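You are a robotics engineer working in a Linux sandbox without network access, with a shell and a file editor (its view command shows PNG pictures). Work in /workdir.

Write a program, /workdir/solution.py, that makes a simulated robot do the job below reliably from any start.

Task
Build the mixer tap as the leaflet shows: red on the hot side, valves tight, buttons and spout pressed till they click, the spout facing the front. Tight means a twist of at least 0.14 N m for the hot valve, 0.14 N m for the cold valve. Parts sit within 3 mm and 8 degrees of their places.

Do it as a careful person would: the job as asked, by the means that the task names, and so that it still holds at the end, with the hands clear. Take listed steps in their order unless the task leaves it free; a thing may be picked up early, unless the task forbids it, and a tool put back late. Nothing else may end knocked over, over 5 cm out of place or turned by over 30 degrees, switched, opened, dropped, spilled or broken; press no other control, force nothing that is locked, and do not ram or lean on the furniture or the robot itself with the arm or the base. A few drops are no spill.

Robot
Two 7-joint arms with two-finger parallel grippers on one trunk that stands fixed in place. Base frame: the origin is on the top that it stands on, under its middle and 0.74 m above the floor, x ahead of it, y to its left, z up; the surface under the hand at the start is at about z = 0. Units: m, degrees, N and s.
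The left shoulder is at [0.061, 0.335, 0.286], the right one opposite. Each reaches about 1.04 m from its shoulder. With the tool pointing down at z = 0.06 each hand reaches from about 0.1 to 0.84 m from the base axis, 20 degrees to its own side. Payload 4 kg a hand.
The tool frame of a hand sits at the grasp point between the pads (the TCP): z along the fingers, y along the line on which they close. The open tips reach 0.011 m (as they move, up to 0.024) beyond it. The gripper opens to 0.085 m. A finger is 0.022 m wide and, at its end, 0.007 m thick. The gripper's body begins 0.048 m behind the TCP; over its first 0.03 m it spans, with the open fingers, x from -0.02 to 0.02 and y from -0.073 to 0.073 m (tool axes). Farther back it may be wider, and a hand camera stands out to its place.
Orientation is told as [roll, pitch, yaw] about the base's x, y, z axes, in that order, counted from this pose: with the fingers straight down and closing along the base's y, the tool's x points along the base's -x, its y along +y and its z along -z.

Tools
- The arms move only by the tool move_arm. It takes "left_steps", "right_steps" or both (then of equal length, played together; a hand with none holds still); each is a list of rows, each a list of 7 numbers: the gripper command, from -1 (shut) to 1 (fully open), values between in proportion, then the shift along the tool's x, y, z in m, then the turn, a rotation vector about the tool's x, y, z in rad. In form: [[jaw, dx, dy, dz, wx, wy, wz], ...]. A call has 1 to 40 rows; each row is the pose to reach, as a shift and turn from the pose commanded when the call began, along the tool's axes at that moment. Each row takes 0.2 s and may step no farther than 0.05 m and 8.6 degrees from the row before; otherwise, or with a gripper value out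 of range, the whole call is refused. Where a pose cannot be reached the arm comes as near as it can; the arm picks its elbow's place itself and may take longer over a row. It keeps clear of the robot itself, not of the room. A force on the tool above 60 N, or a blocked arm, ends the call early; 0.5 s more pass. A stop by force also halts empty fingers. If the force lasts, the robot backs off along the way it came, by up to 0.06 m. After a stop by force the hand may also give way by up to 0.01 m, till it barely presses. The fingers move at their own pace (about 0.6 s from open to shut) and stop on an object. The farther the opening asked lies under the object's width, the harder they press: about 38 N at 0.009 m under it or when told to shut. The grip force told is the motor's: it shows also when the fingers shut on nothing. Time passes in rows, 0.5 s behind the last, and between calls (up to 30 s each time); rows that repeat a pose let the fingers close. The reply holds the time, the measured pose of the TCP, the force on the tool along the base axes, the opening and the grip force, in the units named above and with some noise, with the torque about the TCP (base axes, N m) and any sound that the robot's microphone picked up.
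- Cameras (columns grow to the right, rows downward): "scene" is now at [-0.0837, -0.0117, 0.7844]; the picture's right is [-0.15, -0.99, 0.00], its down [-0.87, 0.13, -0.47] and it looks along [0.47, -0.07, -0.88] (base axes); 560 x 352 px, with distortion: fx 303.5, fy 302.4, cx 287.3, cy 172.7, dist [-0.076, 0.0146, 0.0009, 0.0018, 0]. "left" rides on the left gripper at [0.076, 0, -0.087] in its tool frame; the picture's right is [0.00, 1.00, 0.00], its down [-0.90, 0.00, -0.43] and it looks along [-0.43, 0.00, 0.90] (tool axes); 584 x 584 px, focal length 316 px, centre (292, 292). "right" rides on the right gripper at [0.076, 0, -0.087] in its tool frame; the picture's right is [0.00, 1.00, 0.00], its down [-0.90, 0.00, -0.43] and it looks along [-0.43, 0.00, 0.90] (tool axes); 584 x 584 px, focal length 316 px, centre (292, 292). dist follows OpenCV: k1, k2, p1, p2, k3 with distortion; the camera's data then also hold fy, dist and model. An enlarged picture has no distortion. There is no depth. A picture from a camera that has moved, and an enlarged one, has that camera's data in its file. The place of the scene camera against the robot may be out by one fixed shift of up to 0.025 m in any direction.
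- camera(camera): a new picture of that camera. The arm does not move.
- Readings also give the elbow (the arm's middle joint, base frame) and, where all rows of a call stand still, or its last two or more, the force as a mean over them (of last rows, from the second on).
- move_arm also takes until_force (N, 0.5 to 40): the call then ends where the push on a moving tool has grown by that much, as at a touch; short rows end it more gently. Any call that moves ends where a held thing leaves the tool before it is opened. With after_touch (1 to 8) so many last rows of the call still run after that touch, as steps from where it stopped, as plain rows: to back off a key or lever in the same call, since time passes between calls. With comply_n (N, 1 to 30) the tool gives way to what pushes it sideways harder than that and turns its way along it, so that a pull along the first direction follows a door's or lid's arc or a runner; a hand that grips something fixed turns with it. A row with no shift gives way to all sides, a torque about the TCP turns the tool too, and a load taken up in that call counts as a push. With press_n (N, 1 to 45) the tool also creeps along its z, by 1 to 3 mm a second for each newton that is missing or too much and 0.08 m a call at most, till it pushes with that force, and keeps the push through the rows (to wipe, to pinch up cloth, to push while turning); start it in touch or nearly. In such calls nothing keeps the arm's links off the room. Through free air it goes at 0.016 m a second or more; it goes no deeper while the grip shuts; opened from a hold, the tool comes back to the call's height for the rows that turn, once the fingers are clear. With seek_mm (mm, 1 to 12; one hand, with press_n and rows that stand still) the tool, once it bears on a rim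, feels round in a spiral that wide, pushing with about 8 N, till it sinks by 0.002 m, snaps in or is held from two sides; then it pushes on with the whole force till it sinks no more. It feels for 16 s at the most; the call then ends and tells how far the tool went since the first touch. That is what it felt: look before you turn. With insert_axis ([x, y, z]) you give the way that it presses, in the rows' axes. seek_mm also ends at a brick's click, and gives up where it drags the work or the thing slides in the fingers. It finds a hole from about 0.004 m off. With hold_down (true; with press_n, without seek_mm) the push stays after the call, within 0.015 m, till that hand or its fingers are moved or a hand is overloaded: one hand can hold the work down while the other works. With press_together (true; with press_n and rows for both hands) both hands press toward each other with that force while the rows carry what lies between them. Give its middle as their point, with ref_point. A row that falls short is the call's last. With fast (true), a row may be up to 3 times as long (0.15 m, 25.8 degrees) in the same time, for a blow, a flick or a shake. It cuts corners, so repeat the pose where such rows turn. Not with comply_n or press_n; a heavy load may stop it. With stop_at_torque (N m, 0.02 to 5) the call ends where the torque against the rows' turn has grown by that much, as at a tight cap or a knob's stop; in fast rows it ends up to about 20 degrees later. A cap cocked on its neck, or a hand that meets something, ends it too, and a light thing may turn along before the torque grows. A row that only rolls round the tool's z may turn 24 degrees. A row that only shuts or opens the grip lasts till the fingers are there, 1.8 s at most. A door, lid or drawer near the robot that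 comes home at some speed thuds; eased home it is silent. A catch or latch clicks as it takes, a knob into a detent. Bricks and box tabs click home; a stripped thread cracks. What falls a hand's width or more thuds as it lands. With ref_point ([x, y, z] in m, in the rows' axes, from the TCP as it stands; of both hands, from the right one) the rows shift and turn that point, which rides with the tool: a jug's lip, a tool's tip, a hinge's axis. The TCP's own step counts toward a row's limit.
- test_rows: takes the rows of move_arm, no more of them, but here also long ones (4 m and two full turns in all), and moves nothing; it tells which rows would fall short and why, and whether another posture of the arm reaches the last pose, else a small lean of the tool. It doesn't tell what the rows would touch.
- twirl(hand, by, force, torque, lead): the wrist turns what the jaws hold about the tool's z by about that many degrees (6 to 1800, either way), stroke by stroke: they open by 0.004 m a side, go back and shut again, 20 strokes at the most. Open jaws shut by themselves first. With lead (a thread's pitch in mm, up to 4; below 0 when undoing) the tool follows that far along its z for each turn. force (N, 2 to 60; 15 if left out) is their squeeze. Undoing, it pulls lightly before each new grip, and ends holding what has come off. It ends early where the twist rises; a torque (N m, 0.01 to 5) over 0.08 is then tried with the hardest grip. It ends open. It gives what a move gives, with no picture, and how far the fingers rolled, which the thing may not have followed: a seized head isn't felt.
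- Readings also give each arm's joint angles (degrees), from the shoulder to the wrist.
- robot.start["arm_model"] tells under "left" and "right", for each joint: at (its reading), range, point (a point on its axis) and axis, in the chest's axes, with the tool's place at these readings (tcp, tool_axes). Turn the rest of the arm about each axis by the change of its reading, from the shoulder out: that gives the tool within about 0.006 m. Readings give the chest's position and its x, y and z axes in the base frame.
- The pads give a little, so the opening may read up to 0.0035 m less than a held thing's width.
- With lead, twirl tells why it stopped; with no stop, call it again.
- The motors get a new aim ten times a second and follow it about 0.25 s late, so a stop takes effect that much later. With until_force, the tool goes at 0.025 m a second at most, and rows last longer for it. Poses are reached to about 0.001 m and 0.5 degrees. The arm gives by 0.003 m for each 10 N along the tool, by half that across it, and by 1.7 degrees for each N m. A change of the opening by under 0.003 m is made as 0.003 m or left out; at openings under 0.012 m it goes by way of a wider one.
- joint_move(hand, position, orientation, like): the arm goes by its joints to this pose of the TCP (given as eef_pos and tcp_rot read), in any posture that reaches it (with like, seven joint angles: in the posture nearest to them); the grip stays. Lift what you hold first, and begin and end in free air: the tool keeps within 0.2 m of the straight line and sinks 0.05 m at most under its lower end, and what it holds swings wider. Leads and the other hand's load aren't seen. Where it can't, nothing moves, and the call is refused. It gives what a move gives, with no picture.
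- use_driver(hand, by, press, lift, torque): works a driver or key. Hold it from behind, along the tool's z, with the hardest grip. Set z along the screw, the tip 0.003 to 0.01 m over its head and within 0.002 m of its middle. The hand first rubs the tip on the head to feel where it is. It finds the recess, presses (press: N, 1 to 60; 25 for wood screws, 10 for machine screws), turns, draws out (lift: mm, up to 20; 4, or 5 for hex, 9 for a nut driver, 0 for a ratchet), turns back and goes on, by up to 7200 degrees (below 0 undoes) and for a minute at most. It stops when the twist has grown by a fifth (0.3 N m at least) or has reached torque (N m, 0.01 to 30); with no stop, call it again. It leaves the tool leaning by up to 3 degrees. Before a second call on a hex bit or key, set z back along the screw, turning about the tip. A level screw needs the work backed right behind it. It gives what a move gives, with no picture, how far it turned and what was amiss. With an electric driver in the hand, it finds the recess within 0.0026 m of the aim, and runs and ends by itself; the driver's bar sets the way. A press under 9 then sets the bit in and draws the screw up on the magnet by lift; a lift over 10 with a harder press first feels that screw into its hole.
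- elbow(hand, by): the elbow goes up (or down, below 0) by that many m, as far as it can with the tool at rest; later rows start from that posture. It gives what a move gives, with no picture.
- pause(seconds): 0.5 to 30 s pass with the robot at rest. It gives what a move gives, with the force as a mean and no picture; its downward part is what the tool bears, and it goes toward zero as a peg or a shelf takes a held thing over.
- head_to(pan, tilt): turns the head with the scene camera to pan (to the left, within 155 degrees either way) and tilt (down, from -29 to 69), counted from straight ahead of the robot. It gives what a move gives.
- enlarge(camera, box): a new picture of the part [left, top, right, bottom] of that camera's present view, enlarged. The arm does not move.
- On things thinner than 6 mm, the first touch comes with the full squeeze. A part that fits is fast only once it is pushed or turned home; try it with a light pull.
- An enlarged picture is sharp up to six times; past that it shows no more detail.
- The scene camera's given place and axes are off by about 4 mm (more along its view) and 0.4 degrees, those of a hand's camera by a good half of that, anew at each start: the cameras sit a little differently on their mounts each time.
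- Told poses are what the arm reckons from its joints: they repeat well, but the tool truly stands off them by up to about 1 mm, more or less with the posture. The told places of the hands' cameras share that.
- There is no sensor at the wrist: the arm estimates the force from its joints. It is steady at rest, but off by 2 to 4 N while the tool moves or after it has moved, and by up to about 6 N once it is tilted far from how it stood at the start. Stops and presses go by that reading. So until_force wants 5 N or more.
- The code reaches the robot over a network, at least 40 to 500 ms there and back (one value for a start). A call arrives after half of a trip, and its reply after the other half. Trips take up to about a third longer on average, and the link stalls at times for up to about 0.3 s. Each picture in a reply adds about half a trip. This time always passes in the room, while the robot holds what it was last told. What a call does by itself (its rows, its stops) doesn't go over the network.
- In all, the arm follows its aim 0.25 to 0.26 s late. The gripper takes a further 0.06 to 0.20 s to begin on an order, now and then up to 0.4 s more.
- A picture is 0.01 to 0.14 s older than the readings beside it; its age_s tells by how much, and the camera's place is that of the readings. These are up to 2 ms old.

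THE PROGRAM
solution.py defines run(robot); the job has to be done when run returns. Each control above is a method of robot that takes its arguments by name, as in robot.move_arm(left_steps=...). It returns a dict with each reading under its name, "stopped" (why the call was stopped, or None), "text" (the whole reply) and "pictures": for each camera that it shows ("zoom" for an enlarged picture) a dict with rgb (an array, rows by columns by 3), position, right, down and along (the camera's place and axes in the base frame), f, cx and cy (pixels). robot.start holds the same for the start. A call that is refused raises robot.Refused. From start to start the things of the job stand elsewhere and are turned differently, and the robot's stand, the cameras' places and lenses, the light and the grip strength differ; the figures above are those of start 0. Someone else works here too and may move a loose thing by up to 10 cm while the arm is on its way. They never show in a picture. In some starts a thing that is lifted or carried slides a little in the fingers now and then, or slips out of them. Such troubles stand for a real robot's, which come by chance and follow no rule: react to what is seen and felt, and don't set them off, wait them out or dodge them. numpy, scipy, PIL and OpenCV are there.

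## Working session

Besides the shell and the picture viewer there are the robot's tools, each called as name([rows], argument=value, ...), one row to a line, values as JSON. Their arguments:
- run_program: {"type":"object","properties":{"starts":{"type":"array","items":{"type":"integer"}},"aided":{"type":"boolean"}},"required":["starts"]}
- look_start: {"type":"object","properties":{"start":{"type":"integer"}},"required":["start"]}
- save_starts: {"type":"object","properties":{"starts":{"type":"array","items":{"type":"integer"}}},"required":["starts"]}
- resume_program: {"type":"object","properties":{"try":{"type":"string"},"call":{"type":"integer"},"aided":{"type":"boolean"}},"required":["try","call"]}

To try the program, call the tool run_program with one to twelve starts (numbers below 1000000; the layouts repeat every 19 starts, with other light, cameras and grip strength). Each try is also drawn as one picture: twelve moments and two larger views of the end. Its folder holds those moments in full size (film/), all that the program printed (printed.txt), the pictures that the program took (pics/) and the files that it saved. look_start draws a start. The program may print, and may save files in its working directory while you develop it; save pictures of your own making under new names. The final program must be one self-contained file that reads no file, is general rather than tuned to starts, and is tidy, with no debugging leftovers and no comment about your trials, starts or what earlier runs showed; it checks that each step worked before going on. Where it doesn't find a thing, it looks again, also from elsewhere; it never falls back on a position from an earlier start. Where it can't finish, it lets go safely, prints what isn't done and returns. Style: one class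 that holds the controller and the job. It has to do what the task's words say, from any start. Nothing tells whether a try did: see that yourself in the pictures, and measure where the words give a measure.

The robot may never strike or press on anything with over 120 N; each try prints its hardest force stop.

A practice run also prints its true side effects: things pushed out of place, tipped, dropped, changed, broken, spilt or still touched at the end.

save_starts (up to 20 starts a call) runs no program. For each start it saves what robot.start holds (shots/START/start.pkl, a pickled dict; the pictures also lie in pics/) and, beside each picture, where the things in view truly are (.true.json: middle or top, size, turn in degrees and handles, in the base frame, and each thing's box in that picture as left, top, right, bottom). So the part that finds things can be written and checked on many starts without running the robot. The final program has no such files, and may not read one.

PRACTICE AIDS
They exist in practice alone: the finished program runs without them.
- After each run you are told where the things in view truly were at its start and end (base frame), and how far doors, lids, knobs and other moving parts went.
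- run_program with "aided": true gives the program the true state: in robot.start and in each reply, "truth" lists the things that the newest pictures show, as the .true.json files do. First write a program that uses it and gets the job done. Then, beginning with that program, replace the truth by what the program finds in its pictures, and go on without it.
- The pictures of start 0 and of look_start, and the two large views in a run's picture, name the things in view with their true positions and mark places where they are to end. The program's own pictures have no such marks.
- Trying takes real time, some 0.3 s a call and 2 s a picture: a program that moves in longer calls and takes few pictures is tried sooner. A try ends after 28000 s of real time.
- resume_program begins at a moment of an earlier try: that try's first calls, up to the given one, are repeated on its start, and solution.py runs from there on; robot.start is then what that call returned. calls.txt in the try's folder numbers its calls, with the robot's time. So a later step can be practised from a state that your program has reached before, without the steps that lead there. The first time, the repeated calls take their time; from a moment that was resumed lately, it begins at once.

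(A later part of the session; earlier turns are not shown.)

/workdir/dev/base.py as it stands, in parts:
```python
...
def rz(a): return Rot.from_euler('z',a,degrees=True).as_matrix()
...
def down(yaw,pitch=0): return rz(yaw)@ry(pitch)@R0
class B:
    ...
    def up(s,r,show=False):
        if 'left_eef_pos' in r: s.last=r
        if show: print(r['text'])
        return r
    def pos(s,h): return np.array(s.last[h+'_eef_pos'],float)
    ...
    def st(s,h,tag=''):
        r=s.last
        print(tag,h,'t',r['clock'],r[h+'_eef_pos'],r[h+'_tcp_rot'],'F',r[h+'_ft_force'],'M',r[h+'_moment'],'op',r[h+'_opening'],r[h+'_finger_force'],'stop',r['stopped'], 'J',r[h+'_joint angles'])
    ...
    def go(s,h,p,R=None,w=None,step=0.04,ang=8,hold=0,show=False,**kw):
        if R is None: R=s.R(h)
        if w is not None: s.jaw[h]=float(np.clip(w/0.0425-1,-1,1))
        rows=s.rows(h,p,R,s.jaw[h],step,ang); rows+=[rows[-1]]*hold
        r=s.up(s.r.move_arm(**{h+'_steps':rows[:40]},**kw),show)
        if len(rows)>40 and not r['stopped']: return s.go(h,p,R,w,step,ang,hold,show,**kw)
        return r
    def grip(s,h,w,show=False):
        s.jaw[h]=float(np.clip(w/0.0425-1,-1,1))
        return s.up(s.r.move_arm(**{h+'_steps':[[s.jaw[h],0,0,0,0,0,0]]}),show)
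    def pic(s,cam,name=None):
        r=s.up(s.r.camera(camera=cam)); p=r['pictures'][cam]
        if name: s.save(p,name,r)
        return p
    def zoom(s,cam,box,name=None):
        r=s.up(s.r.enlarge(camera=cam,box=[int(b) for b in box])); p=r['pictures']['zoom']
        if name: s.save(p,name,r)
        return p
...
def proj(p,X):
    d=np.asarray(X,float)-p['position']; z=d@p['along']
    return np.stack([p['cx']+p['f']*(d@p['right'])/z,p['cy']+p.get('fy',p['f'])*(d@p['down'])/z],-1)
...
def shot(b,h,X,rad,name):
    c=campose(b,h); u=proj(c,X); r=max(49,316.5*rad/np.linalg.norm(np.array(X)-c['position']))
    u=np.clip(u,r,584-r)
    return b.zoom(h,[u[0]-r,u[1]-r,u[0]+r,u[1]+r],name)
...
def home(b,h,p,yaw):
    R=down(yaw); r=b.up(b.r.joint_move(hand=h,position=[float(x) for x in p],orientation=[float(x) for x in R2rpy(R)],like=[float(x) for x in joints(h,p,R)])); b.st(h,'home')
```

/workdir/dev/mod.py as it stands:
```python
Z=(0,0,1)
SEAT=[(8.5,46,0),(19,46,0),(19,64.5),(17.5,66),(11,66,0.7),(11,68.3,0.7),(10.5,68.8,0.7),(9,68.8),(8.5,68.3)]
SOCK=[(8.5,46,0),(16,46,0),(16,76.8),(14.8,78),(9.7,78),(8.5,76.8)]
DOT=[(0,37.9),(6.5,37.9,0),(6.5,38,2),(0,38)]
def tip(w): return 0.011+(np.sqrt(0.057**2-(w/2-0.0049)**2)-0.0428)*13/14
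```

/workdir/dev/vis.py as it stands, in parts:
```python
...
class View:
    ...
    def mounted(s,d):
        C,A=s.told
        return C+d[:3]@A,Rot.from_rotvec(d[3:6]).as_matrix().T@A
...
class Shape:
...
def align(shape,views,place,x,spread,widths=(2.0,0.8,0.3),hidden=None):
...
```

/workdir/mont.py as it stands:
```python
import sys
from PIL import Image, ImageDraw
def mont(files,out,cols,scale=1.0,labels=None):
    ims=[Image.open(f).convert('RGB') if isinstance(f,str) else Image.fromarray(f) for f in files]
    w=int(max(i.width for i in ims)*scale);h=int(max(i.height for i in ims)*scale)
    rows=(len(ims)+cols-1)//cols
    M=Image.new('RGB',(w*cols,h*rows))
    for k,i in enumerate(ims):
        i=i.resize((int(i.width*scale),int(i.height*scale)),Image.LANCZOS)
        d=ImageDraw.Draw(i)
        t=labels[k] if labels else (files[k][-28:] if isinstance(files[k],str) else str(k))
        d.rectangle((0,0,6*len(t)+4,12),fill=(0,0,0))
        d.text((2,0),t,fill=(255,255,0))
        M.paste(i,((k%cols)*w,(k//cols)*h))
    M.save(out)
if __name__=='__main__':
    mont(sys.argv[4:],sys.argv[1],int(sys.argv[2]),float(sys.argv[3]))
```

run_program(starts=[5], aided=true)

```text
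start 5: the program ran to its end; ended at 198 s after 79 calls; force stops 0; side effects: tap cover hot is still touched; picture: runs/004_start5/film.png
truly, at the start (base frame, m): fibre washer middle [0.29, 0.225, 0.023], turned -90.0 degrees; valve cover middle [0.295, 0.315, 0.036], turned -90.0 degrees; cross handle middle [0.361, 0.373, 0.021], turned 4.0 degrees; fibre washer middle [0.29, -0.145, 0.023], turned -90.0 degrees; valve cover middle [0.286, -0.271, 0.036], turned 150.0 degrees; cross handle middle [0.399, -0.224, 0.021], turned -80.0 degrees; spout ring middle [0.412, -0.087, 0.019], turned -81.0 degrees; hot valve middle [0.365, 0.225, 0.046], turned -90.0 degrees; hot button middle [0.455, 0.3, 0.018], turned -90.0 degrees; cold valve middle [0.365, -0.145, 0.046], turned -90.0 degrees; cold button middle [0.455, -0.22, 0.018], turned -90.0 degrees; spout middle [0.45, 0.087, 0.03], turned 20.0 degrees; tap body middle [0.315, 0.04, 0.045], turned -90.0 degrees; tap parts board middle [0.375, 0.04, 0.014], turned -90.0 degrees; tap leaflet middle [0.641, 0.032, 0.133], turned -87.0 degrees
truly, at the end (base frame, m): fibre washer middle [0.318, 0.213, 0.014], turned -65.0 degrees; valve cover middle [0.35, 0.006, 0.239], turned -2.0 degrees; cross handle middle [0.361, 0.373, 0.021], turned 4.0 degrees; fibre washer middle [0.29, -0.145, 0.023], turned -90.0 degrees; valve cover middle [0.286, -0.271, 0.036], turned 149.0 degrees; cross handle middle [0.399, -0.224, 0.021], turned -81.0 degrees; spout ring middle [0.412, -0.087, 0.019], turned -81.0 degrees; hot valve middle [0.315, 0.116, 0.088], turned -87.0 degrees; hot button middle [0.455, 0.3, 0.018], turned -90.0 degrees; cold valve middle [0.365, -0.145, 0.046], turned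 -90.0 degrees; cold button middle [0.455, -0.22, 0.018], turned -90.0 degrees; spout middle [0.45, 0.087, 0.03], turned 19.0 degrees; tap body middle [0.315, 0.04, 0.045], turned -90.0 degrees; tap parts board middle [0.375, 0.04, 0.014], turned -90.0 degrees; tap leaflet middle [0.641, 0.032, 0.133], turned -87.0 degrees
s the tool got"]
   miss mm [ 0.2 -0.8  8.1]
[{'name': 'hot valve', 'centre': [0.315, 0.116, 0.092], 'size': [0.03, 0.03, 0.063], 'yaw': -90.0, 'tilt': 0, 'foot_top_z': [0.061, 0.124]}]
twirl left t 137.1 [0.3161, 0.1159, 0.1036] [0.2, -0.2, 0.2] F [-0.2, 0.3, 0.9] M [-0.24, 0.08, 0.16] op 0.0416 0.1 stop None J [0.2, 34.8, -55.9, 122.8, 42.7, 44.7, 95.8]
      ['fingers rolled: 720.0', 'strokes: 5']
[{'name': 'hot valve', 'centre': [0.315, 0.116, 0.089], 'size': [0.03, 0.03, 0.063], 'yaw': -90.0, 'tilt': 0, 'foot_top_z': [0.058, 0.121]}]
twirl left t 176.8 [0.3147, 0.1157, 0.1025] [-0.4, -0.4, 64.0] F [-0.4, 1.8, 0.5] M [-0.34, -0.09, -0.01] op 0.0412 0.1 stop the twist at the wrist rose to the torque asked for J [12.4, 27.4, -37.0, 123.6, 28.3, 37.0, 46.6]
      ['fingers rolled: 335.0', 'strokes: 5', 'stopped: the twist at the wrist rose to the torque asked for']
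[{'name': 'hot valve', 'centre': [0.315, 0.116, 0.088], 'size': [0.03, 0.03, 0.063], 'yaw': -87.0, 'tilt': 0, 'foot_top_z': [0.056, 0.119]}]
[{'name': 'valve cover', 'centre': [0.295, 0.315, 0.036], 'size': [0.047, 0.047, 0.047], 'yaw': -90.0, 'tilt': 0, 'foot_top_z': [0.012, 0.059]}, {'name': 'valve cover', 'centre': [0.286, -0.271, 0.036], 'size': [0.047, 0.047, 0.047], 'yaw': 149.0, 'tilt': 0, 'foot_top_z': [0.012, 0.059]}, {'name': 'hot valve', 'centre': [0.315, 0.116, 0.088], 'size': [0.03, 0.03, 0.063], 'yaw': -87.0, 'tilt': 0, 'foot_top_z': [0.056, 0.119]}, {'name': 'cold valve', 'centre': [0.365, -0.145, 0.046], 'size': [0.03, 0.03, 0.063], 'yaw': -90.0, 'tilt': 0, 'foot_top_z': [0.014, 0.077]}]
cover at left t 187.1 [0.2952, 0.3155, 0.0519] [0.2, -0.1, -179.9] F [0.9, -0.4, -0.3] M [-0.04, 0.17, 0.12] op 0.0645 0.1 stop None J [-4.1, 24.8, -9.0, 143.9, 17.3, 12.2, -21.1]
cover grip left t 188.2 [0.2952, 0.3156, 0.052] [0.1, 0.0, -179.9] F [1.0, 0.8, -1.2] M [-0.19, 0.17, 0.11] op 0.0468 28.9 stop None J [-4.0, 24.7, -8.9, 143.9, 17.3, 12.2, -21.2]
cover up left t 189.7 [0.2937, 0.3159, 0.0923] [0.2, 0.0, -179.9] F [1.6, 0.6, -2.2] M [-0.13, 0.28, 0.01] op 0.0468 29.0 stop None J [-11.0, 16.5, -16.7, 141.3, 11.4, 23.4, -15.7]
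cover show left t 194.6 [0.3503, 0.0002, 0.2602] [0.1, 0.0, -89.8] F [-0.4, 1.0, -0.6] M [-0.22, 0.03, 0.12] op 0.0468 29.3 stop None J [42.2, 20.6, -8.9, 90.3, 3.4, 69.3, -141.8]
cover show left t 197.5 [0.3499, 0.0211, 0.2492] [0.1, -54.9, -90.4] F [-0.4, -0.7, -1.0] M [-0.13, 0.21, 0.17] op 0.0468 28.7 stop None J [-26.1, 24.2, -47.3, 128.2, -67.3, 37.9, -49.1]
```

```bash
cd /workdir/runs/004_start5; cut -c1-260 printed.txt | head -32; python3 ../../mont.py ../../v/a.png 4 0.7 washerg.png washer0.png washerh.png valveg.png valve0.png valve1.png valveo.png valved.png valvep.png coverh.png cover0.png cover1.png
```

```text
home right t 4.4 [0.3997, -0.2997, 0.2999] [-0.1, 0.2, -89.9] F [0.7, 0.3, -1.2] M [-0.02, 0.1, -0.05] op 0.0853 0.1 stop None J [0.5, 5.8, -4.7, 101.8, 0.3, 72.5, 84.9]
CAL left [ 1.02  1.35  0.5  -1.99  0.92 -0.72 -0.63  0.91  0.   -0.2 ] 0.8719470750051942
 right t 31.0 [0.3494, -0.1393, 0.2699] [-0.2, -64.9, 90.4] F [2.0, -2.3, -1.0] M [0.42, -0.16, 0.32] op 0.0853 0.0 stop None J [-6.8, 21.5, 13.4, 130.5, -64.0, 80.6, -25.5]
washer at left t 36.8 [0.2898, 0.2261, 0.0451] [0.0, 0.2, 89.8] F [-0.1, 0.1, 1.2] M [-0.11, 0.05, 0.06] op 0.0544 0.1 stop None J [23.5, 26.5, -0.5, 141.7, 0.4, 11.7, 65.8]
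washer grip left t 38.5 [0.2898, 0.2262, 0.045] [0.0, 0.1, 89.8] F [1.9, 0.7, -0.2] M [-0.21, 0.28, -0.01] op 0.034 28.5 stop None J [23.5, 26.5, -0.5, 141.8, 0.4, 11.6, 65.8]
washer up left t 39.9 [0.2883, 0.2253, 0.0845] [0.0, 0.1, 89.9] F [0.6, 1.6, -2.1] M [-0.22, 0.08, -0.03] op 0.034 28.3 stop None J [23.4, 18.4, -1.0, 139.5, 0.5, 22.1, 65.3]
washer show left t 43.1 [0.3084, 0.1513, 0.2195] [-0.1, 0.0, 148.4] F [0.0, 0.2, -1.9] M [0.0, 0.13, 0.12] op 0.0229 0.1 stop stopped in row 8 (left hand): the held thing left the tool; the commanded pose is now the measured one J [31.2, 6.3, -4.9, 117.6, 0.8,
      ['heard: thud', 'stopped in row 8 (left hand): the held thing left the tool; the commanded pose is now the measured one']
washer show left t 47.7 [0.3503, 0.0208, 0.2495] [0.4, -54.9, -90.3] F [-1.3, -1.3, 0.8] M [0.06, 0.11, 0.17] op 0.026 0.2 stop None J [13.3, 16.5, 3.1, 129.8, -77.0, 56.6, -40.7]
washer over left t 56.8 [0.3145, 0.1164, 0.1047] [0.1, -0.2, 90.1] F [-0.1, 0.5, 0.4] M [-0.17, 0.04, 0.19] op 0.026 0.0 stop None J [32.6, 22.6, -9.2, 123.8, 6.4, 34.2, 43.4]
washer down left t 59.1 [0.3155, 0.1161, 0.0899] [0.1, 0.4, 90.1] F [-0.2, -0.7, -0.7] M [0.11, -0.05, 0.04] op 0.026 0.1 stop stopped in row 7 (left hand): the force on the tool changed by as much as was asked; the commanded pose now lies on the row's line, a
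      ["stopped in row 7 (left hand): the force on the tool changed by as much as was asked; the commanded pose now lies on the row's line, as far along as the tool got"]
   miss mm [ 1.1 -0.8  0.4]
[{'name': 'fibre washer', 'centre': [0.318, 0.213, 0.014], 'size': [0.034, 0.034, 0.004], 'yaw': -65.0, 'tilt': 180, 'foot_top_z': [0.012, 0.016]}, {'name': 'fibre washer', 'centre': [0.29, -0.145, 0.023], 'size': [0.034, 0.034, 0.004], 'yaw': -90.0, 'tilt': 0
valve at left t 68.7 [0.3647, 0.226, 0.0597] [-0.2, 0.1, -179.8] F [-1.3, -0.2, 1.0] M [0.04, -0.09, 0.02] op 0.05 0.0 stop None J [22.9, 27.8, 5.3, 128.9, -5.6, 23.5, -13.2]
valve grip left t 70.4 [0.3638, 0.2258, 0.0597] [-0.2, 0.2, -179.9] F [0.4, 0.6, -1.1] M [0.0, 0.02, 0.02] op 0.0275 28.8 stop None J [23.0, 27.7, 5.3, 129.0, -5.6, 23.4, -13.3]
valve up left t 71.9 [0.3652, 0.226, 0.1] [-0.2, 0.2, -179.9] F [-0.9, 0.4, -2.5] M [-0.11, -0.13, 0.03] op 0.0275 28.8 stop None J [24.0, 21.7, 6.6, 126.6, -4.2, 31.8, -14.5]
valve show left t 76.4 [0.3502, -0.0001, 0.2592] [0.0, 0.1, -90.0] F [0.6, 0.0, -0.5] M [-0.05, 0.2, 0.08] op 0.0275 28.3 stop None J [59.7, 20.4, 15.7, 90.9, -5.7, 69.5, -132.9]
valve show left t 79.4 [0.3511, 0.0205, 0.2492] [0.2, -54.9, -90.0] F [-0.8, 1.7, -1.4] M [-0.33, 0.01, 0.25] op 0.0275 28.8 stop None J [1.5, 17.4, -11.3, 129.3, -75.6, 52.1, -42.1]
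valve over left t 85.8 [0.3149, 0.1169, 0.1287] [-0.3, -0.1, -180.0] F [0.1, 0.8, -0.9] M [-0.14, 0.08, -0.04] op 0.0275 28.5 stop None J [28.1, 20.0, -14.8, 121.8, 8.1, 39.4, -48.4]
valve down left t 88.4 [0.3146, 0.1161, 0.1066] [-0.2, -0.1, 179.9] F [-0.8, -1.0, 1.3] M [-0.05, -0.17, 0.1] op 0.0275 28.1 stop stopped in row 10 (left hand): the force on the tool changed by as much as was asked; the commanded pose now lies on the row's lin
      ["stopped in row 10 (left hand): the force on the tool changed by as much as was asked; the commanded pose now lies on the row's line, as far along as the tool got"]
   miss mm [ 0.2 -0.8  8.1]
[{'name': 'hot valve', 'centre': [0.315, 0.116, 0.092], 'size': [0.03, 0.03, 0.063], 'yaw': -90.0, 'tilt': 0, 'foot_top_z': [0.061, 0.124]}]
twirl left t 137.1 [0.3161, 0.1159, 0.1036] [0.2, -0.2, 0.2] F [-0.2, 0.3, 0.9] M [-0.24, 0.08, 0.16] op 0.0416 0.1 stop None J [0.2, 34.8, -55.9, 122.8, 42.7, 44.7, 95.8]
      ['fingers rolled: 720.0', 'strokes: 5']
[{'name': 'hot valve', 'centre': [0.315, 0.116, 0.089], 'size': [0.03, 0.03, 0.063], 'yaw': -90.0, 'tilt': 0, 'foot_top_z': [0.058, 0.121]}]
twirl left t 176.8 [0.3147, 0.1157, 0.1025] [-0.4, -0.4, 64.0] F [-0.4, 1.8, 0.5] M [-0.34, -0.09, -0.01] op 0.0412 0.1 stop the twist at the wrist rose to the torque asked for J [12.4, 27.4, -37.0, 123.6, 28.3, 37.0, 46.6]
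      ['fingers rolled: 335.0', 'strokes: 5', 'stopped: the twist at the wrist rose to the torque asked for']
[{'name': 'hot valve', 'centre': [0.315, 0.116, 0.088], 'size': [0.03, 0.03, 0.063], 'yaw': -87.0, 'tilt': 0, 'foot_top_z': [0.056, 0.119]}]
[{'name': 'valve cover', 'centre': [0.295, 0.315, 0.036], 'size': [0.047, 0.047, 0.047], 'yaw': -90.0, 'tilt': 0, 'foot_top_z': [0.012, 0.059]}, {'name': 'valve cover', 'centre': [0.286, -0.271, 0.036], 'size': [0.047, 0.047, 0.047], 'yaw': 149.0, 'tilt': 0, '
cover at left t 187.1 [0.2952, 0.3155, 0.0519] [0.2, -0.1, -179.9] F [0.9, -0.4, -0.3] M [-0.04, 0.17, 0.12] op 0.0645 0.1 stop None J [-4.1, 24.8, -9.0, 143.9, 17.3, 12.2, -21.1]
```

View /workdir/v/a.png

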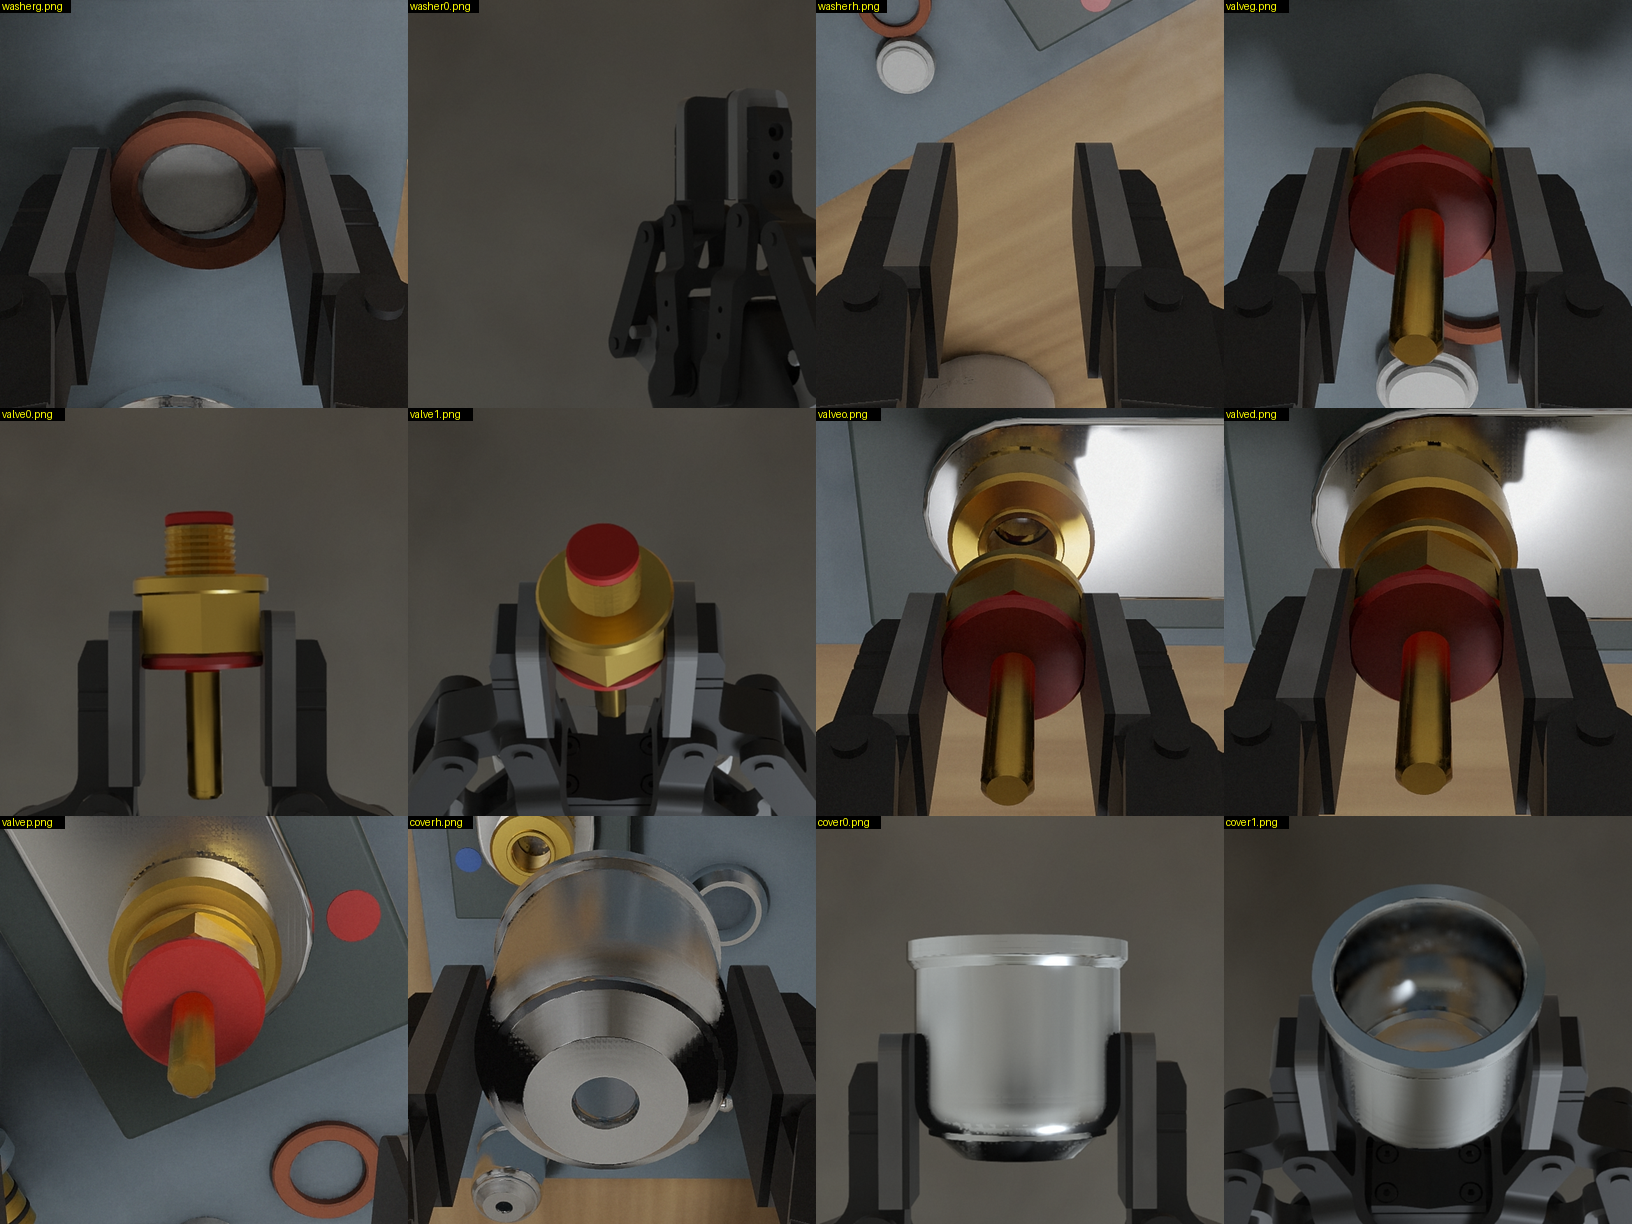

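```bash
cd /workdir; cat > dev/e4.py <<'E'
def brief(b,h,tag):
    r=b.last
    print(tag,h[0],r['clock'],r[h+'_eef_pos'],r[h+'_tcp_rot'],'F',r[h+'_ft_force'],'op',r[h+'_opening'],r[h+'_finger_force'],'J',[round(j) for j in r[h+'_joint angles']])
    t=[l[:150] for l in b.last['text'].split('\n') if not l.startswith(('left_','right_','chest','head','clock','left j','right j'))]
    if t: print('     ',t)
def exact(b,h,p,R=None,**kw):
    if R is None: R=b.R(h)
    b.go(h,p,R,hold=2,**kw)
    if np.linalg.norm(b.pos(h)-p)>0.0004 and not b.last['stopped']: b.go(h,p,R,hold=1)
def truth(robot,name,side):
    return max([t for t in robot.start['truth'] if t['name']==name],key=lambda t:side*t['centre'][1])
def calib(b,h,O):
    sg=1 if h=='left' else -1; V=[]
    body=Shape([(SOCK,(0,0,0),Z),(SEAT,(0,76,0),Z),(SEAT,(0,-76,0),Z)])
    for k,(z,y) in enumerate(((0.16,0),(0.16,180),(0.25,180),(0.25,90))):
        b.go(h,O+[0,sg*0.05,z],down(sg*y),hold=2); V.append(View(shot(b,h,O+[0,sg*0.04,0.06],0.075,f'cal{h}{k}')))
    def place(x,v):
        C,A=v.mounted(x[:6]); return A@rz(np.degrees(x[9])),A@(O+x[6:9]-C)
    x,sc=align(body,V,place,np.zeros(10),[.003]*3+[.005]*3+[.002,.002,.0005,.002],widths=(3,2,1.5,1,0.6,0.4)); print('CAL',h,(x*1e3).round(2),sc)
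    return x
def show(b,name):
    X=np.array([0.35,0.0,0.235])
    b.go('left',b.pos('left')*[1,1,0]+[0,0,0.2])
    for k,p in enumerate((0,-55)):
        R=down(270,p); b.go('left',X-0.025*R[:,2],R,hold=2); brief(b,'left',name+' show'); shot(b,'right',X,0.035,f'{name}{k}')
def pick(b,h,xy,ztip,w,yaw,name,wide=0.02):
    p=np.r_[xy,ztip+tip(w)]
    if b.pos(h)[2]<0.17: b.go(h,b.pos(h)*[1,1,0]+[0,0,0.18])
    b.go(h,p*[1,1,0]+[0,0,0.17],down(yaw),w=min(0.085,w+wide)); b.go(h,p+[0,0,0.02]); exact(b,h,p,down(yaw),step=0.01); brief(b,h,name+' at')
    b.grip(h,0); brief(b,h,name+' grip')
    b.go(h,p+[0,0,0.13],step=0.02,hold=1); brief(b,h,name+' up'); shot(b,h,b.pos(h)-[0,0,0.02],0.04,name+'h')
def put(b,h,xy,ztip,w,yaw,name,above=0.03,over=0.003):
    p=np.r_[xy,ztip+tip(w)]
    b.go(h,p*[1,1,0]+[0,0,max(0.17,p[2]+above)],down(yaw)); exact(b,h,p+[0,0,above],down(yaw),step=0.02); brief(b,h,name+' over')
    b.go(h,p-[0,0,over],down(yaw),step=0.003,until_force=7); brief(b,h,name+' down'); print('   miss mm',(b.pos(h)-p).round(4)*1e3)
def tell(b,name,X):
    print('   TRUE',[(t['name'],t['centre'],t['yaw'],t['tilt']) for t in b.last['truth'] if np.linalg.norm(np.array(t['centre'][:2])-X[:2])<0.05])
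def leave(b,h,w,name,X):
    b.grip(h,w); b.go(h,b.pos(h)+[0,0,0.06],hold=1); shot(b,h,X,0.05,name+'p'); tell(b,name,X)
def run(robot):
    b=B(robot); O=np.array(truth(robot,'tap body',1)['centre'])*[1,1,0]; SHOW=abs(O[1]-0.09)<0.01
    home(b,'right',[0.40,-0.3,0.3],-90)
    h='left'; x=calib(b,h,O); e=x[6:8]; seat=O[:2]+e+[0,0.076]
    if SHOW:
        b.go('left',[0.35,0.25,0.25],down(90))
        b.go('right',[0.35,-0.14,0.27],down(90,-65)); b.st('right')
    T=lambda n,s=1:np.array(truth(robot,n,s)['centre'][:2])+e
    pick(b,h,T('fibre washer'),0.0212,0.034,90,'washer'); put(b,h,seat,0.0662,0.034,90,'washer',0.015,0.001); leave(b,h,0.05,'washer',np.r_[seat,0.068])
    pick(b,h,T('hot valve'),0.034,0.028,180,'valve'); put(b,h,seat,0.08,0.028,180,'valve')
    b.up(robot.twirl(hand='left',by=1500,force=15,torque=0.2,lead=1.5)); brief(b,h,'twirl')
    leave(b,h,0.05,'valve',np.r_[seat,0.09])
    pick(b,h,T('valve cover'),0.034,0.047,180,'cover'); put(b,h,seat,0.068,0.047,180,'cover',0.08);leave(b,h,0.065,'cover',np.r_[seat,0.09])
    yaw=truth(robot,'cross handle',1)['yaw']; 
    off=0 if abs(O[1]+0.06)<0.01 else 45
    yaw=(yaw+off-45)%90+135
    pick(b,h,T('cross handle'),0.015,0.034 if off else 0.057,yaw,'handle',0.025)
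    if SHOW: show(b,'handle')
    put(b,h,seat,0.096,0.034 if off else 0.057,180+off,'handle',0.035);leave(b,h,0.07,'handle',np.r_[seat,0.11])
    pick(b,h,T('hot button'),0.014,0.021,90,'button')
    if SHOW: show(b,'button')
    put(b,h,seat,0.114,0.021,90,'button',0.02); shot(b,h,np.r_[seat,0.12],0.03,'buttond'); tell(b,'',seat)
    b.up(robot.move_arm(left_steps=[[-1,0,0,0,0,0,0]]*8,press_n=25)); brief(b,h,'press')
    leave(b,h,0.04,'button',np.r_[seat,0.11])
    if SHOW: b.go('right',[0.38,-0.3,0.3],down(-90))
    pick(b,h,T('spout ring'),0.014,0.048,90,'ring')
    if SHOW:
        b.go('right',[0.35,-0.14,0.27],down(90,-65)); show(b,'ring'); b.go('right',[0.38,-0.3,0.3],down(-90))
    put(b,h,O[:2]+e,0.048,0.048,90,'ring',0.04);leave(b,h,0.062,'ring',O+[0,0,0.06])
    b.go(h,b.pos(h)+[0,0,0.1]); b.go(h,[0.35,0.38,0.3],down(90))
    h='right'; R=down(90,-30); G=O+[0.0905,0.059,0.03]; p=G-R[:,2]*0.015
    b.go(h,p+[0,0,0.16],R,w=0.042,hold=1); shot(b,h,G,0.1,'spouta'); b.go(h,p-0.04*R[:,2],R); exact(b,h,p,R,step=0.01); brief(b,h,'spout at'); b.grip(h,0); brief(b,h,'grip')
    b.go(h,p+[0,0,0.05],R,step=0.01); b.go(h,p+[0,0,0.24],R,hold=1); brief(b,h,'up'); b.pic(h,'spouth'); print([t for t in b.last['truth'] if t['name']=='spout'])
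    R=down(-90,60); G=O+[0,0,0.078+0.083]; p=G-R[:,2]*0.015
    b.go(h,p+[0.0,0,0.12],R); brief(b,h,'turned'); exact(b,h,p+[0,0,0.01],R,step=0.02); brief(b,h,'over'); b.pic(h,'spouto'); tell(b,'',O-[0.04,0,0])
    pp=b.pic('scene'); c=proj(pp,O+[0,0,0.1]); b.zoom('scene',[c[0]-47,c[1]-30,c[0]+47,c[1]+30],'spouts')
    b.go(h,p-[0,0,0.025],R,step=0.003,until_force=7); brief(b,h,'down'); print('   miss mm',(b.pos(h)-p).round(4)*1e3)
    b.up(robot.move_arm(right_steps=[[-1,0,0,0,0,0,0]]*8,press_n=30,seek_mm=4,insert_axis=[float(v) for v in R.T@[0,0,-1]])); brief(b,h,'press'); print('   miss mm',(b.pos(h)-p).round(4)*1e3)
    b.grip(h,0.045); b.go(h,b.pos(h)-0.06*R[:,2],R); b.pic(h,'spoutp');tell(b,'',O-[0.04,0,0])
E
cat dev/base.py dev/vis.py dev/mod.py dev/e4.py > solution.py
```

```text
(no output)
```

run_program(starts=[8,9,11], aided=true)

```text
start 8: the program ran to its end; ended at 360 s after 151 calls; force stops 0; side effects: none; picture: runs/005_start8/film.png
truly, at the start (base frame, m): fibre washer middle [0.29, 0.275, 0.023], turned -90.0 degrees; valve cover middle [0.362, 0.367, 0.036], turned -51.0 degrees; cross handle middle [0.472, 0.426, 0.021], turned -80.0 degrees; fibre washer middle [0.29, -0.095, 0.023], turned -90.0 degrees; valve cover middle [0.298, -0.17, 0.036], turned -177.0 degrees; cross handle middle [0.471, -0.242, 0.021], turned 64.0 degrees; spout ring middle [0.468, -0.025, 0.019], turned 83.0 degrees; hot valve middle [0.365, 0.275, 0.046], turned -90.0 degrees; hot button middle [0.453, 0.328, 0.018], turned -98.0 degrees; cold valve middle [0.365, -0.095, 0.046], turned -90.0 degrees; cold button middle [0.463, -0.143, 0.018], turned 33.0 degrees; spout middle [0.45, 0.137, 0.03], turned 20.0 degrees; tap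 leaflet middle [0.631, 0.117, 0.133], turned -91.0 degrees; tap body middle [0.315, 0.09, 0.045], turned -90.0 degrees; tap parts board middle [0.375, 0.09, 0.014], turned -90.0 degrees
truly, at the end (base frame, m): fibre washer middle [0.314, 0.166, 0.068], turned -90.0 degrees; valve cover middle [0.315, 0.167, 0.072], turned -51.0 degrees; cross handle middle [0.315, 0.166, 0.104], turned -4.0 degrees; fibre washer middle [0.29, -0.095, 0.023], turned -90.0 degrees; valve cover middle [0.298, -0.17, 0.036], turned -177.0 degrees; cross handle middle [0.471, -0.242, 0.021], turned 64.0 degrees; spout ring middle [0.315, 0.09, 0.055], turned 83.0 degrees; hot valve middle [0.314, 0.166, 0.088], turned 0.0 degrees; hot button middle [0.314, 0.166, 0.12], turned -99.0 degrees; cold valve middle [0.365, -0.095, 0.046], turned -90.0 degrees; cold button middle [0.463, -0.143, 0.018], turned 33.0 degrees; spout middle [0.3, 0.122, 0.047], turned -100.0 degrees; tap body middle [0.315, 0.09, 0.045], turned -90.0 degrees; tap parts board middle [0.375, 0.09, 0.014], turned -90.0 degrees; tap leaflet middle [0.631, 0.117, 0.133], turned -91.0 degrees
anged by as much as was asked; the commanded pose now lies on the row's line, as far along as t"]
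   miss mm [ 0.1 -0.   2. ]
   TRUE [('spout ring', [0.315, 0.09, 0.055], 83.0, 0), ('tap body', [0.315, 0.09, 0.045], -90.0, 0)]
spout at r 326.2 [0.4058, 0.1415, 0.0432] [0.2, -29.9, 90.1] F [-0.6, 1.4, -1.9] op 0.0424 0.0 J [36, 47, -10, 102, -52, 19, -83]
grip r 327.6 [0.4058, 0.1418, 0.0437] [0.2, -30.0, 90.2] F [-1.5, 1.3, 0.4] op 0.0196 35.1 J [36, 47, -10, 102, -52, 19, -83]
up r 331.4 [0.4049, 0.1418, 0.2826] [-0.1, -29.7, 90.1] F [-0.2, 0.6, -2.7] op 0.0196 34.8 J [49, 25, 9, 87, -33, 52, -114]
[{'name': 'spout', 'centre': [0.448, 0.137, 0.269], 'size': [0.027, 0.114, 0.19], 'yaw': 101.0, 'tilt': 90, 'foot_top_z': [0.255, 0.283]}]
turned r 339.2 [0.3115, 0.0931, 0.2883] [-1.8, 58.4, -92.2] F [1.4, 0.6, -4.5] op 0.0196 34.9 J [-22, 38, -79, 126, -71, 4, 119]
      ['the right upper arm leant on something, up to 54 N', 'hardest press of base, trunk or arm so far: 52 N', 'stops so far: 1', 'stopped in row 2 (right hand): the arm was blocked; the commanded pose is now the measured one']
over r 340.4 [0.3104, 0.0916, 0.2726] [-1.1, 58.0, -91.5] F [0.5, -0.1, -4.6] op 0.0196 34.5 J [-21, 44, -82, 127, -70, -3, 121]
      ['the right upper arm leant on something, up to 39 N', 'hardest press of base, trunk or arm so far: 52 N', 'stops so far: 2', 'stopped in row 3 (right hand): the arm was blocked (upper arm on something outside); the commanded pose is now the measured one']
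   TRUE [('spout ring', [0.315, 0.09, 0.055], 83.0, 0), ('spout', [0.267, 0.106, 0.277], -90.0, 2), ('tap body', [0.315, 0.09, 0.045], -90.0, 0)]
down r 343.9 [0.3068, 0.093, 0.2605] [0.7, 57.6, -89.1] F [-1.3, -0.1, -3.5] op 0.0196 34.8 J [-20, 48, -84, 128, -67, -8, 121]
      ['the right upper arm leant on something, up to 70 N', 'hardest press of base, trunk or arm so far: 63 N', 'stops so far: 3', 'stopped in row 6 (right hand): the arm was blocked (upper arm on something outside); the commanded pose is now the measured one']
   miss mm [-8.2 16.  92. ]
press r 356.6 [0.3093, 0.0892, 0.1813] [1.0, 57.6, -89.3] F [-0.4, -0.8, -4.2] op 0.0196 34.7 J [-15, 69, -83, 133, -47, -26, 115]
      ['the right upper arm leant on something, up to 35 N', 'hardest press of base, trunk or arm so far: 63 N', 'stops so far: 3']
   miss mm [-5.7 12.2 12.8]
   TRUE [('spout ring', [0.315, 0.09, 0.055], 83.0, 0), ('spout', [0.3, 0.122, 0.047], -100.0, 53), ('tap body', [0.315, 0.09, 0.045], -90.0, 0)]

start 9: the program crashed; ended at 213 s after 97 calls; force stops 0; side effects: tap trim is still touched; picture: runs/005_start9/film.png
truly, at the start (base frame, m): fibre washer middle [0.29, 0.125, 0.023], turned -90.0 degrees; valve cover middle [0.295, 0.215, 0.036], turned -90.0 degrees; cross handle middle [0.392, 0.242, 0.021], turned 82.0 degrees; fibre washer middle [0.29, -0.245, 0.023], turned -90.0 degrees; valve cover middle [0.298, -0.382, 0.036], turned -7.0 degrees; cross handle middle [0.408, -0.394, 0.021], turned -33.0 degrees; spout ring middle [0.502, -0.221, 0.019], turned -13.0 degrees; hot valve middle [0.365, 0.125, 0.046], turned -90.0 degrees; hot button middle [0.46, 0.193, 0.018], turned 125.0 degrees; cold valve middle [0.365, -0.245, 0.046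], turned -90.0 degrees; cold button middle [0.474, -0.297, 0.018], turned -72.0 degrees; spout middle [0.45, -0.013, 0.03], turned 20.0 degrees; tap leaflet middle [0.64, -0.06, 0.133], turned -90.0 degrees; tap parts board middle [0.375, -0.06, 0.014], turned -90.0 degrees; tap body middle [0.315, -0.06, 0.045], turned -90.0 degrees
truly, at the end (base frame, m): valve cover middle [0.315, 0.015, 0.072], turned -90.0 degrees; cross handle middle [0.315, 0.016, 0.104], turned 91.0 degrees; fibre washer middle [0.29, -0.245, 0.023], turned -90.0 degrees; valve cover middle [0.298, -0.382, 0.036], turned -7.0 degrees; cross handle middle [0.408, -0.394, 0.021], turned -33.0 degrees; spout ring middle [0.492, -0.213, 0.149], turned -13.0 degrees; hot valve middle [0.315, 0.016, 0.088], turned 0.0 degrees; hot button middle [0.315, 0.016, 0.12], turned 125.0 degrees; cold valve middle [0.365, -0.245, 0.046], turned -90.0 degrees; cold button middle [0.474, -0.297, 0.018], turned -72.0 degrees; spout middle [0.45, -0.013, 0.03], turned 19.0 degrees; tap leaflet middle [0.64, -0.06, 0.133], turned -90.0 degrees; tap parts board middle [0.375, -0.06, 0.014], turned -90.0 degrees; tap body middle [0.315, -0.06, 0.045], turned -90.0 degrees
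ce on the tool changed by as much as was asked; the commanded pose now lies on the row's line, as far along as th"]
   miss mm [-0.1 -0.3  2.8]
   TRUE [('fibre washer', [0.315, 0.016, 0.068], -90.0, 0), ('valve cover', [0.315, 0.015, 0.072], -90.0, 0), ('cross handle', [0.315, 0.016, 0.104], 91.0, 0), ('hot valve', [0.315, 0.016, 0.088], 0.0, 0), ('hot button', [0.315, 0.016, 0.121], 125.0, 1)]
press l 194.0 [0.3147, 0.0134, 0.1365] [-0.6, 0.2, 90.0] F [-3.9, 2.4, 24.4] op 0.0207 26.8 J [19, 34, -48, 108, 32, 52, 8]
      ['heard: snap']
   TRUE [('fibre washer', [0.315, 0.016, 0.068], -90.0, 0), ('valve cover', [0.315, 0.015, 0.072], -90.0, 0), ('cross handle', [0.315, 0.016, 0.104], 91.0, 0), ('hot valve', [0.315, 0.016, 0.088], 0.0, 0), ('hot button', [0.315, 0.016, 0.12], 125.0, 0)]
ring at l 204.9 [0.5013, -0.2229, 0.0351] [0.4, 0.1, 90.0] F [0.4, -1.3, 1.5] op 0.0681 0.1 J [50, 73, -4, 30, 3, 78, 38]
ring grip l 206.7 [0.5014, -0.2228, 0.0349] [0.4, 0.2, 90.0] F [0.2, -1.1, 1.6] op 0.0471 27.1 J [50, 73, -4, 30, 3, 78, 38]
ring up l 208.9 [0.5012, -0.2225, 0.1648] [0.4, 0.1, 90.0] F [-0.3, -1.1, -0.3] op 0.0471 27.0 J [51, 71, -4, 10, 3, 100, 38]
ring over l 211.7 [0.4923, -0.2152, 0.1655] [0.4, 0.1, 90.0] F [-1.0, -0.7, 1.3] op 0.0471 26.7 J [51, 66, -4, 22, 3, 93, 38]
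      ['left hand out of reach, approached as far as the arm can: row 1 (row 1: the arm would meet the other arm; short by 0.035 m and 0.0 degrees)']
Traceback (most recent call last):
  File "solution.py", line 310, in run
    put(b,h,O[:2]+e,0.048,0.048,90,'ring',0.04);leave(b,h,0.062,'ring',O+[0,0,0.06])
    ~~~^^^^^^^^^^^^^^^^^^^^^^^^^^^^^^^^^^^^^^^^
  File "solution.py", line 277, in put
    b.go(h,p-[0,0,over],down(yaw),step=0.003,until_force=7); brief(b,h,name+' down'); print('   miss mm',(b.pos(h)-p).round(4)*1e3)
    ~~~~^^^^^^^^^^^^^^^^^^^^^^^^^^^^^^^^^^^^^^^^^^^^^^^^^^^
  File "solution.py", line 110, in go2
    r=s.up(s.r.move_arm(**{h+'_steps':rows},**kw),show)
           ~~~~~~~~~~~~^^^^^^^^^^^^^^^^^^^^^^^^^^
Refused: row 1 steps farther than a row can; nothing moved

start 11: the program ran to its end; ended at 271 s after 122 calls; force stops 0; side effects: none; picture: runs/005_start11/film.png
truly, at the start (base frame, m): fibre washer middle [0.29, 0.225, 0.023], turned -90.0 degrees; valve cover middle [0.349, 0.289, 0.036], turned 93.0 degrees; cross handle middle [0.457, 0.375, 0.021], turned -90.0 degrees; fibre washer middle [0.29, -0.145, 0.023], turned -90.0 degrees; valve cover middle [0.254, -0.261, 0.036], turned 52.0 degrees; cross handle middle [0.41, -0.298, 0.021], turned -174.0 degrees; spout ring middle [0.474, -0.064, 0.019], turned -81.0 degrees; hot valve middle [0.365, 0.225, 0.046], turned -90.0 degrees; hot button middle [0.449, 0.266, 0.018], turned -44.0 degrees; cold valve middle [0.365, -0.145, 0.046], turned -90.0 degrees; cold button middle [0.457, -0.197, 0.018], turned -169.0 degrees; spout middle [0.45, 0.087, 0.03], turned 20.0 degrees; tap leaflet middle [0.625, 0.082, 0.133], turned -89.0 degrees; tap parts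 board middle [0.375, 0.04, 0.014], turned -90.0 degrees; tap body middle [0.315, 0.04, 0.045], turned -90.0 degrees
truly, at the end (base frame, m): valve cover middle [0.315, 0.115, 0.072], turned 92.0 degrees; cross handle middle [0.315, 0.116, 0.104], turned 0.0 degrees; fibre washer middle [0.29, -0.145, 0.023], turned -90.0 degrees; valve cover middle [0.254, -0.261, 0.036], turned 52.0 degrees; cross handle middle [0.41, -0.298, 0.021], turned -174.0 degrees; spout ring middle [0.314, 0.039, 0.055], turned -81.0 degrees; hot valve middle [0.314, 0.116, 0.088], turned 0.0 degrees; hot button middle [0.314, 0.116, 0.12], turned -44.0 degrees; cold valve middle [0.365, -0.145, 0.046], turned -90.0 degrees; spout middle [0.269, 0.032, 0.151], turned -80.0 degrees; tap body middle [0.315, 0.04, 0.045], turned -90.0 degrees; tap parts board middle [0.375, 0.04, 0.014], turned -90.0 degrees; tap leaflet middle [0.625, 0.082, 0.133], turned -89.0 degrees
 0.0, 89.7] F [-0.4, -0.6, -1.1] op 0.0675 0.1 J [22, 60, -44, 77, 45, 60, 16]
ring grip l 204.8 [0.4737, -0.0638, 0.036] [0.1, 0.1, 89.7] F [-0.3, -0.3, 0.6] op 0.0473 27.5 J [22, 60, -44, 77, 44, 60, 17]
ring up l 207.1 [0.4722, -0.0654, 0.1651] [0.1, 0.1, 89.6] F [0.7, -0.4, -1.5] op 0.0473 28.1 J [21, 51, -49, 70, 38, 75, 22]
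ring over l 211.8 [0.3142, 0.0391, 0.1094] [0.0, -0.2, 90.1] F [0.2, -0.5, 1.3] op 0.0473 28.2 J [14, 37, -51, 113, 39, 49, 3]
ring down l 215.5 [0.3138, 0.0397, 0.0717] [0.1, 0.3, 89.7] F [0.7, 0.7, 2.0] op 0.0473 27.2 J [17, 40, -46, 116, 44, 42, 0]
      ["stopped in row 15 (left hand): the force on the tool changed by as much as was asked; the commanded pose now lies on the row's line, as far along as t"]
   miss mm [-0.2  0.3  2.6]
   TRUE [('spout ring', [0.314, 0.039, 0.055], -81.0, 0), ('tap body', [0.315, 0.04, 0.045], -90.0, 0)]
spout at r 232.8 [0.4056, 0.0914, 0.043] [-0.3, -30.3, 90.1] F [-0.5, 0.0, -0.3] op 0.0416 0.1 J [28, 45, -14, 109, -60, 16, -69]
grip r 234.0 [0.4057, 0.0913, 0.044] [-0.4, -30.3, 90.2] F [1.5, -0.1, -1.3] op 0.0196 27.9 J [28, 45, -14, 109, -60, 16, -69]
up r 237.6 [0.4065, 0.092, 0.2836] [0.2, -29.8, 90.3] F [-0.8, 0.8, -3.4] op 0.0196 27.1 J [44, 21, 9, 93, -34, 53, -108]
[{'name': 'spout', 'centre': [0.45, 0.088, 0.269], 'size': [0.027, 0.114, 0.19], 'yaw': 37.0, 'tilt': 90, 'foot_top_z': [0.254, 0.284]}]
turned r 243.7 [0.3145, 0.0274, 0.2877] [0.4, 60.3, -90.1] F [2.3, -1.5, -1.8] op 0.0196 27.9 J [0, 13, -22, 132, -86, 49, 138]
over r 247.0 [0.3153, 0.0264, 0.1789] [-0.1, 60.1, -90.0] F [0.5, 0.4, -2.7] op 0.0196 27.8 J [5, 34, -19, 139, -106, 48, 173]
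   TRUE [('spout ring', [0.314, 0.039, 0.055], -81.0, 0), ('spout', [0.271, 0.04, 0.182], -90.0, 0), ('tap body', [0.315, 0.04, 0.045], -90.0, 0)]
down r 250.9 [0.3151, 0.027, 0.1488] [0.2, 59.7, -89.6] F [-0.9, 1.0, 0.3] op 0.0196 27.1 J [28, 38, 12, 140, -106, 66, 175]
      ["stopped in row 12 (right hand): the force on the tool changed by as much as was asked; the commanded pose now lies on the row's line, as far along as "]
   miss mm [  0.1  -0.  -19.7]
press r 268.0 [0.3148, 0.0265, 0.1475] [0.5, 60.5, -90.3] F [-0.4, -0.1, 4.6] op 0.0191 27.3 J [29, 39, 14, 141, -108, 69, 177]
      ['the right tool went since the first touch: [-0.0003, -0.0005, -0.0011]']
   miss mm [ -0.2  -0.5 -21. ]
   TRUE [('spout ring', [0.314, 0.039, 0.055], -81.0, 0), ('spout', [0.269, 0.032, 0.151], -80.0, 3), ('tap body', [0.315, 0.04, 0.045], -90.0, 0)]
```

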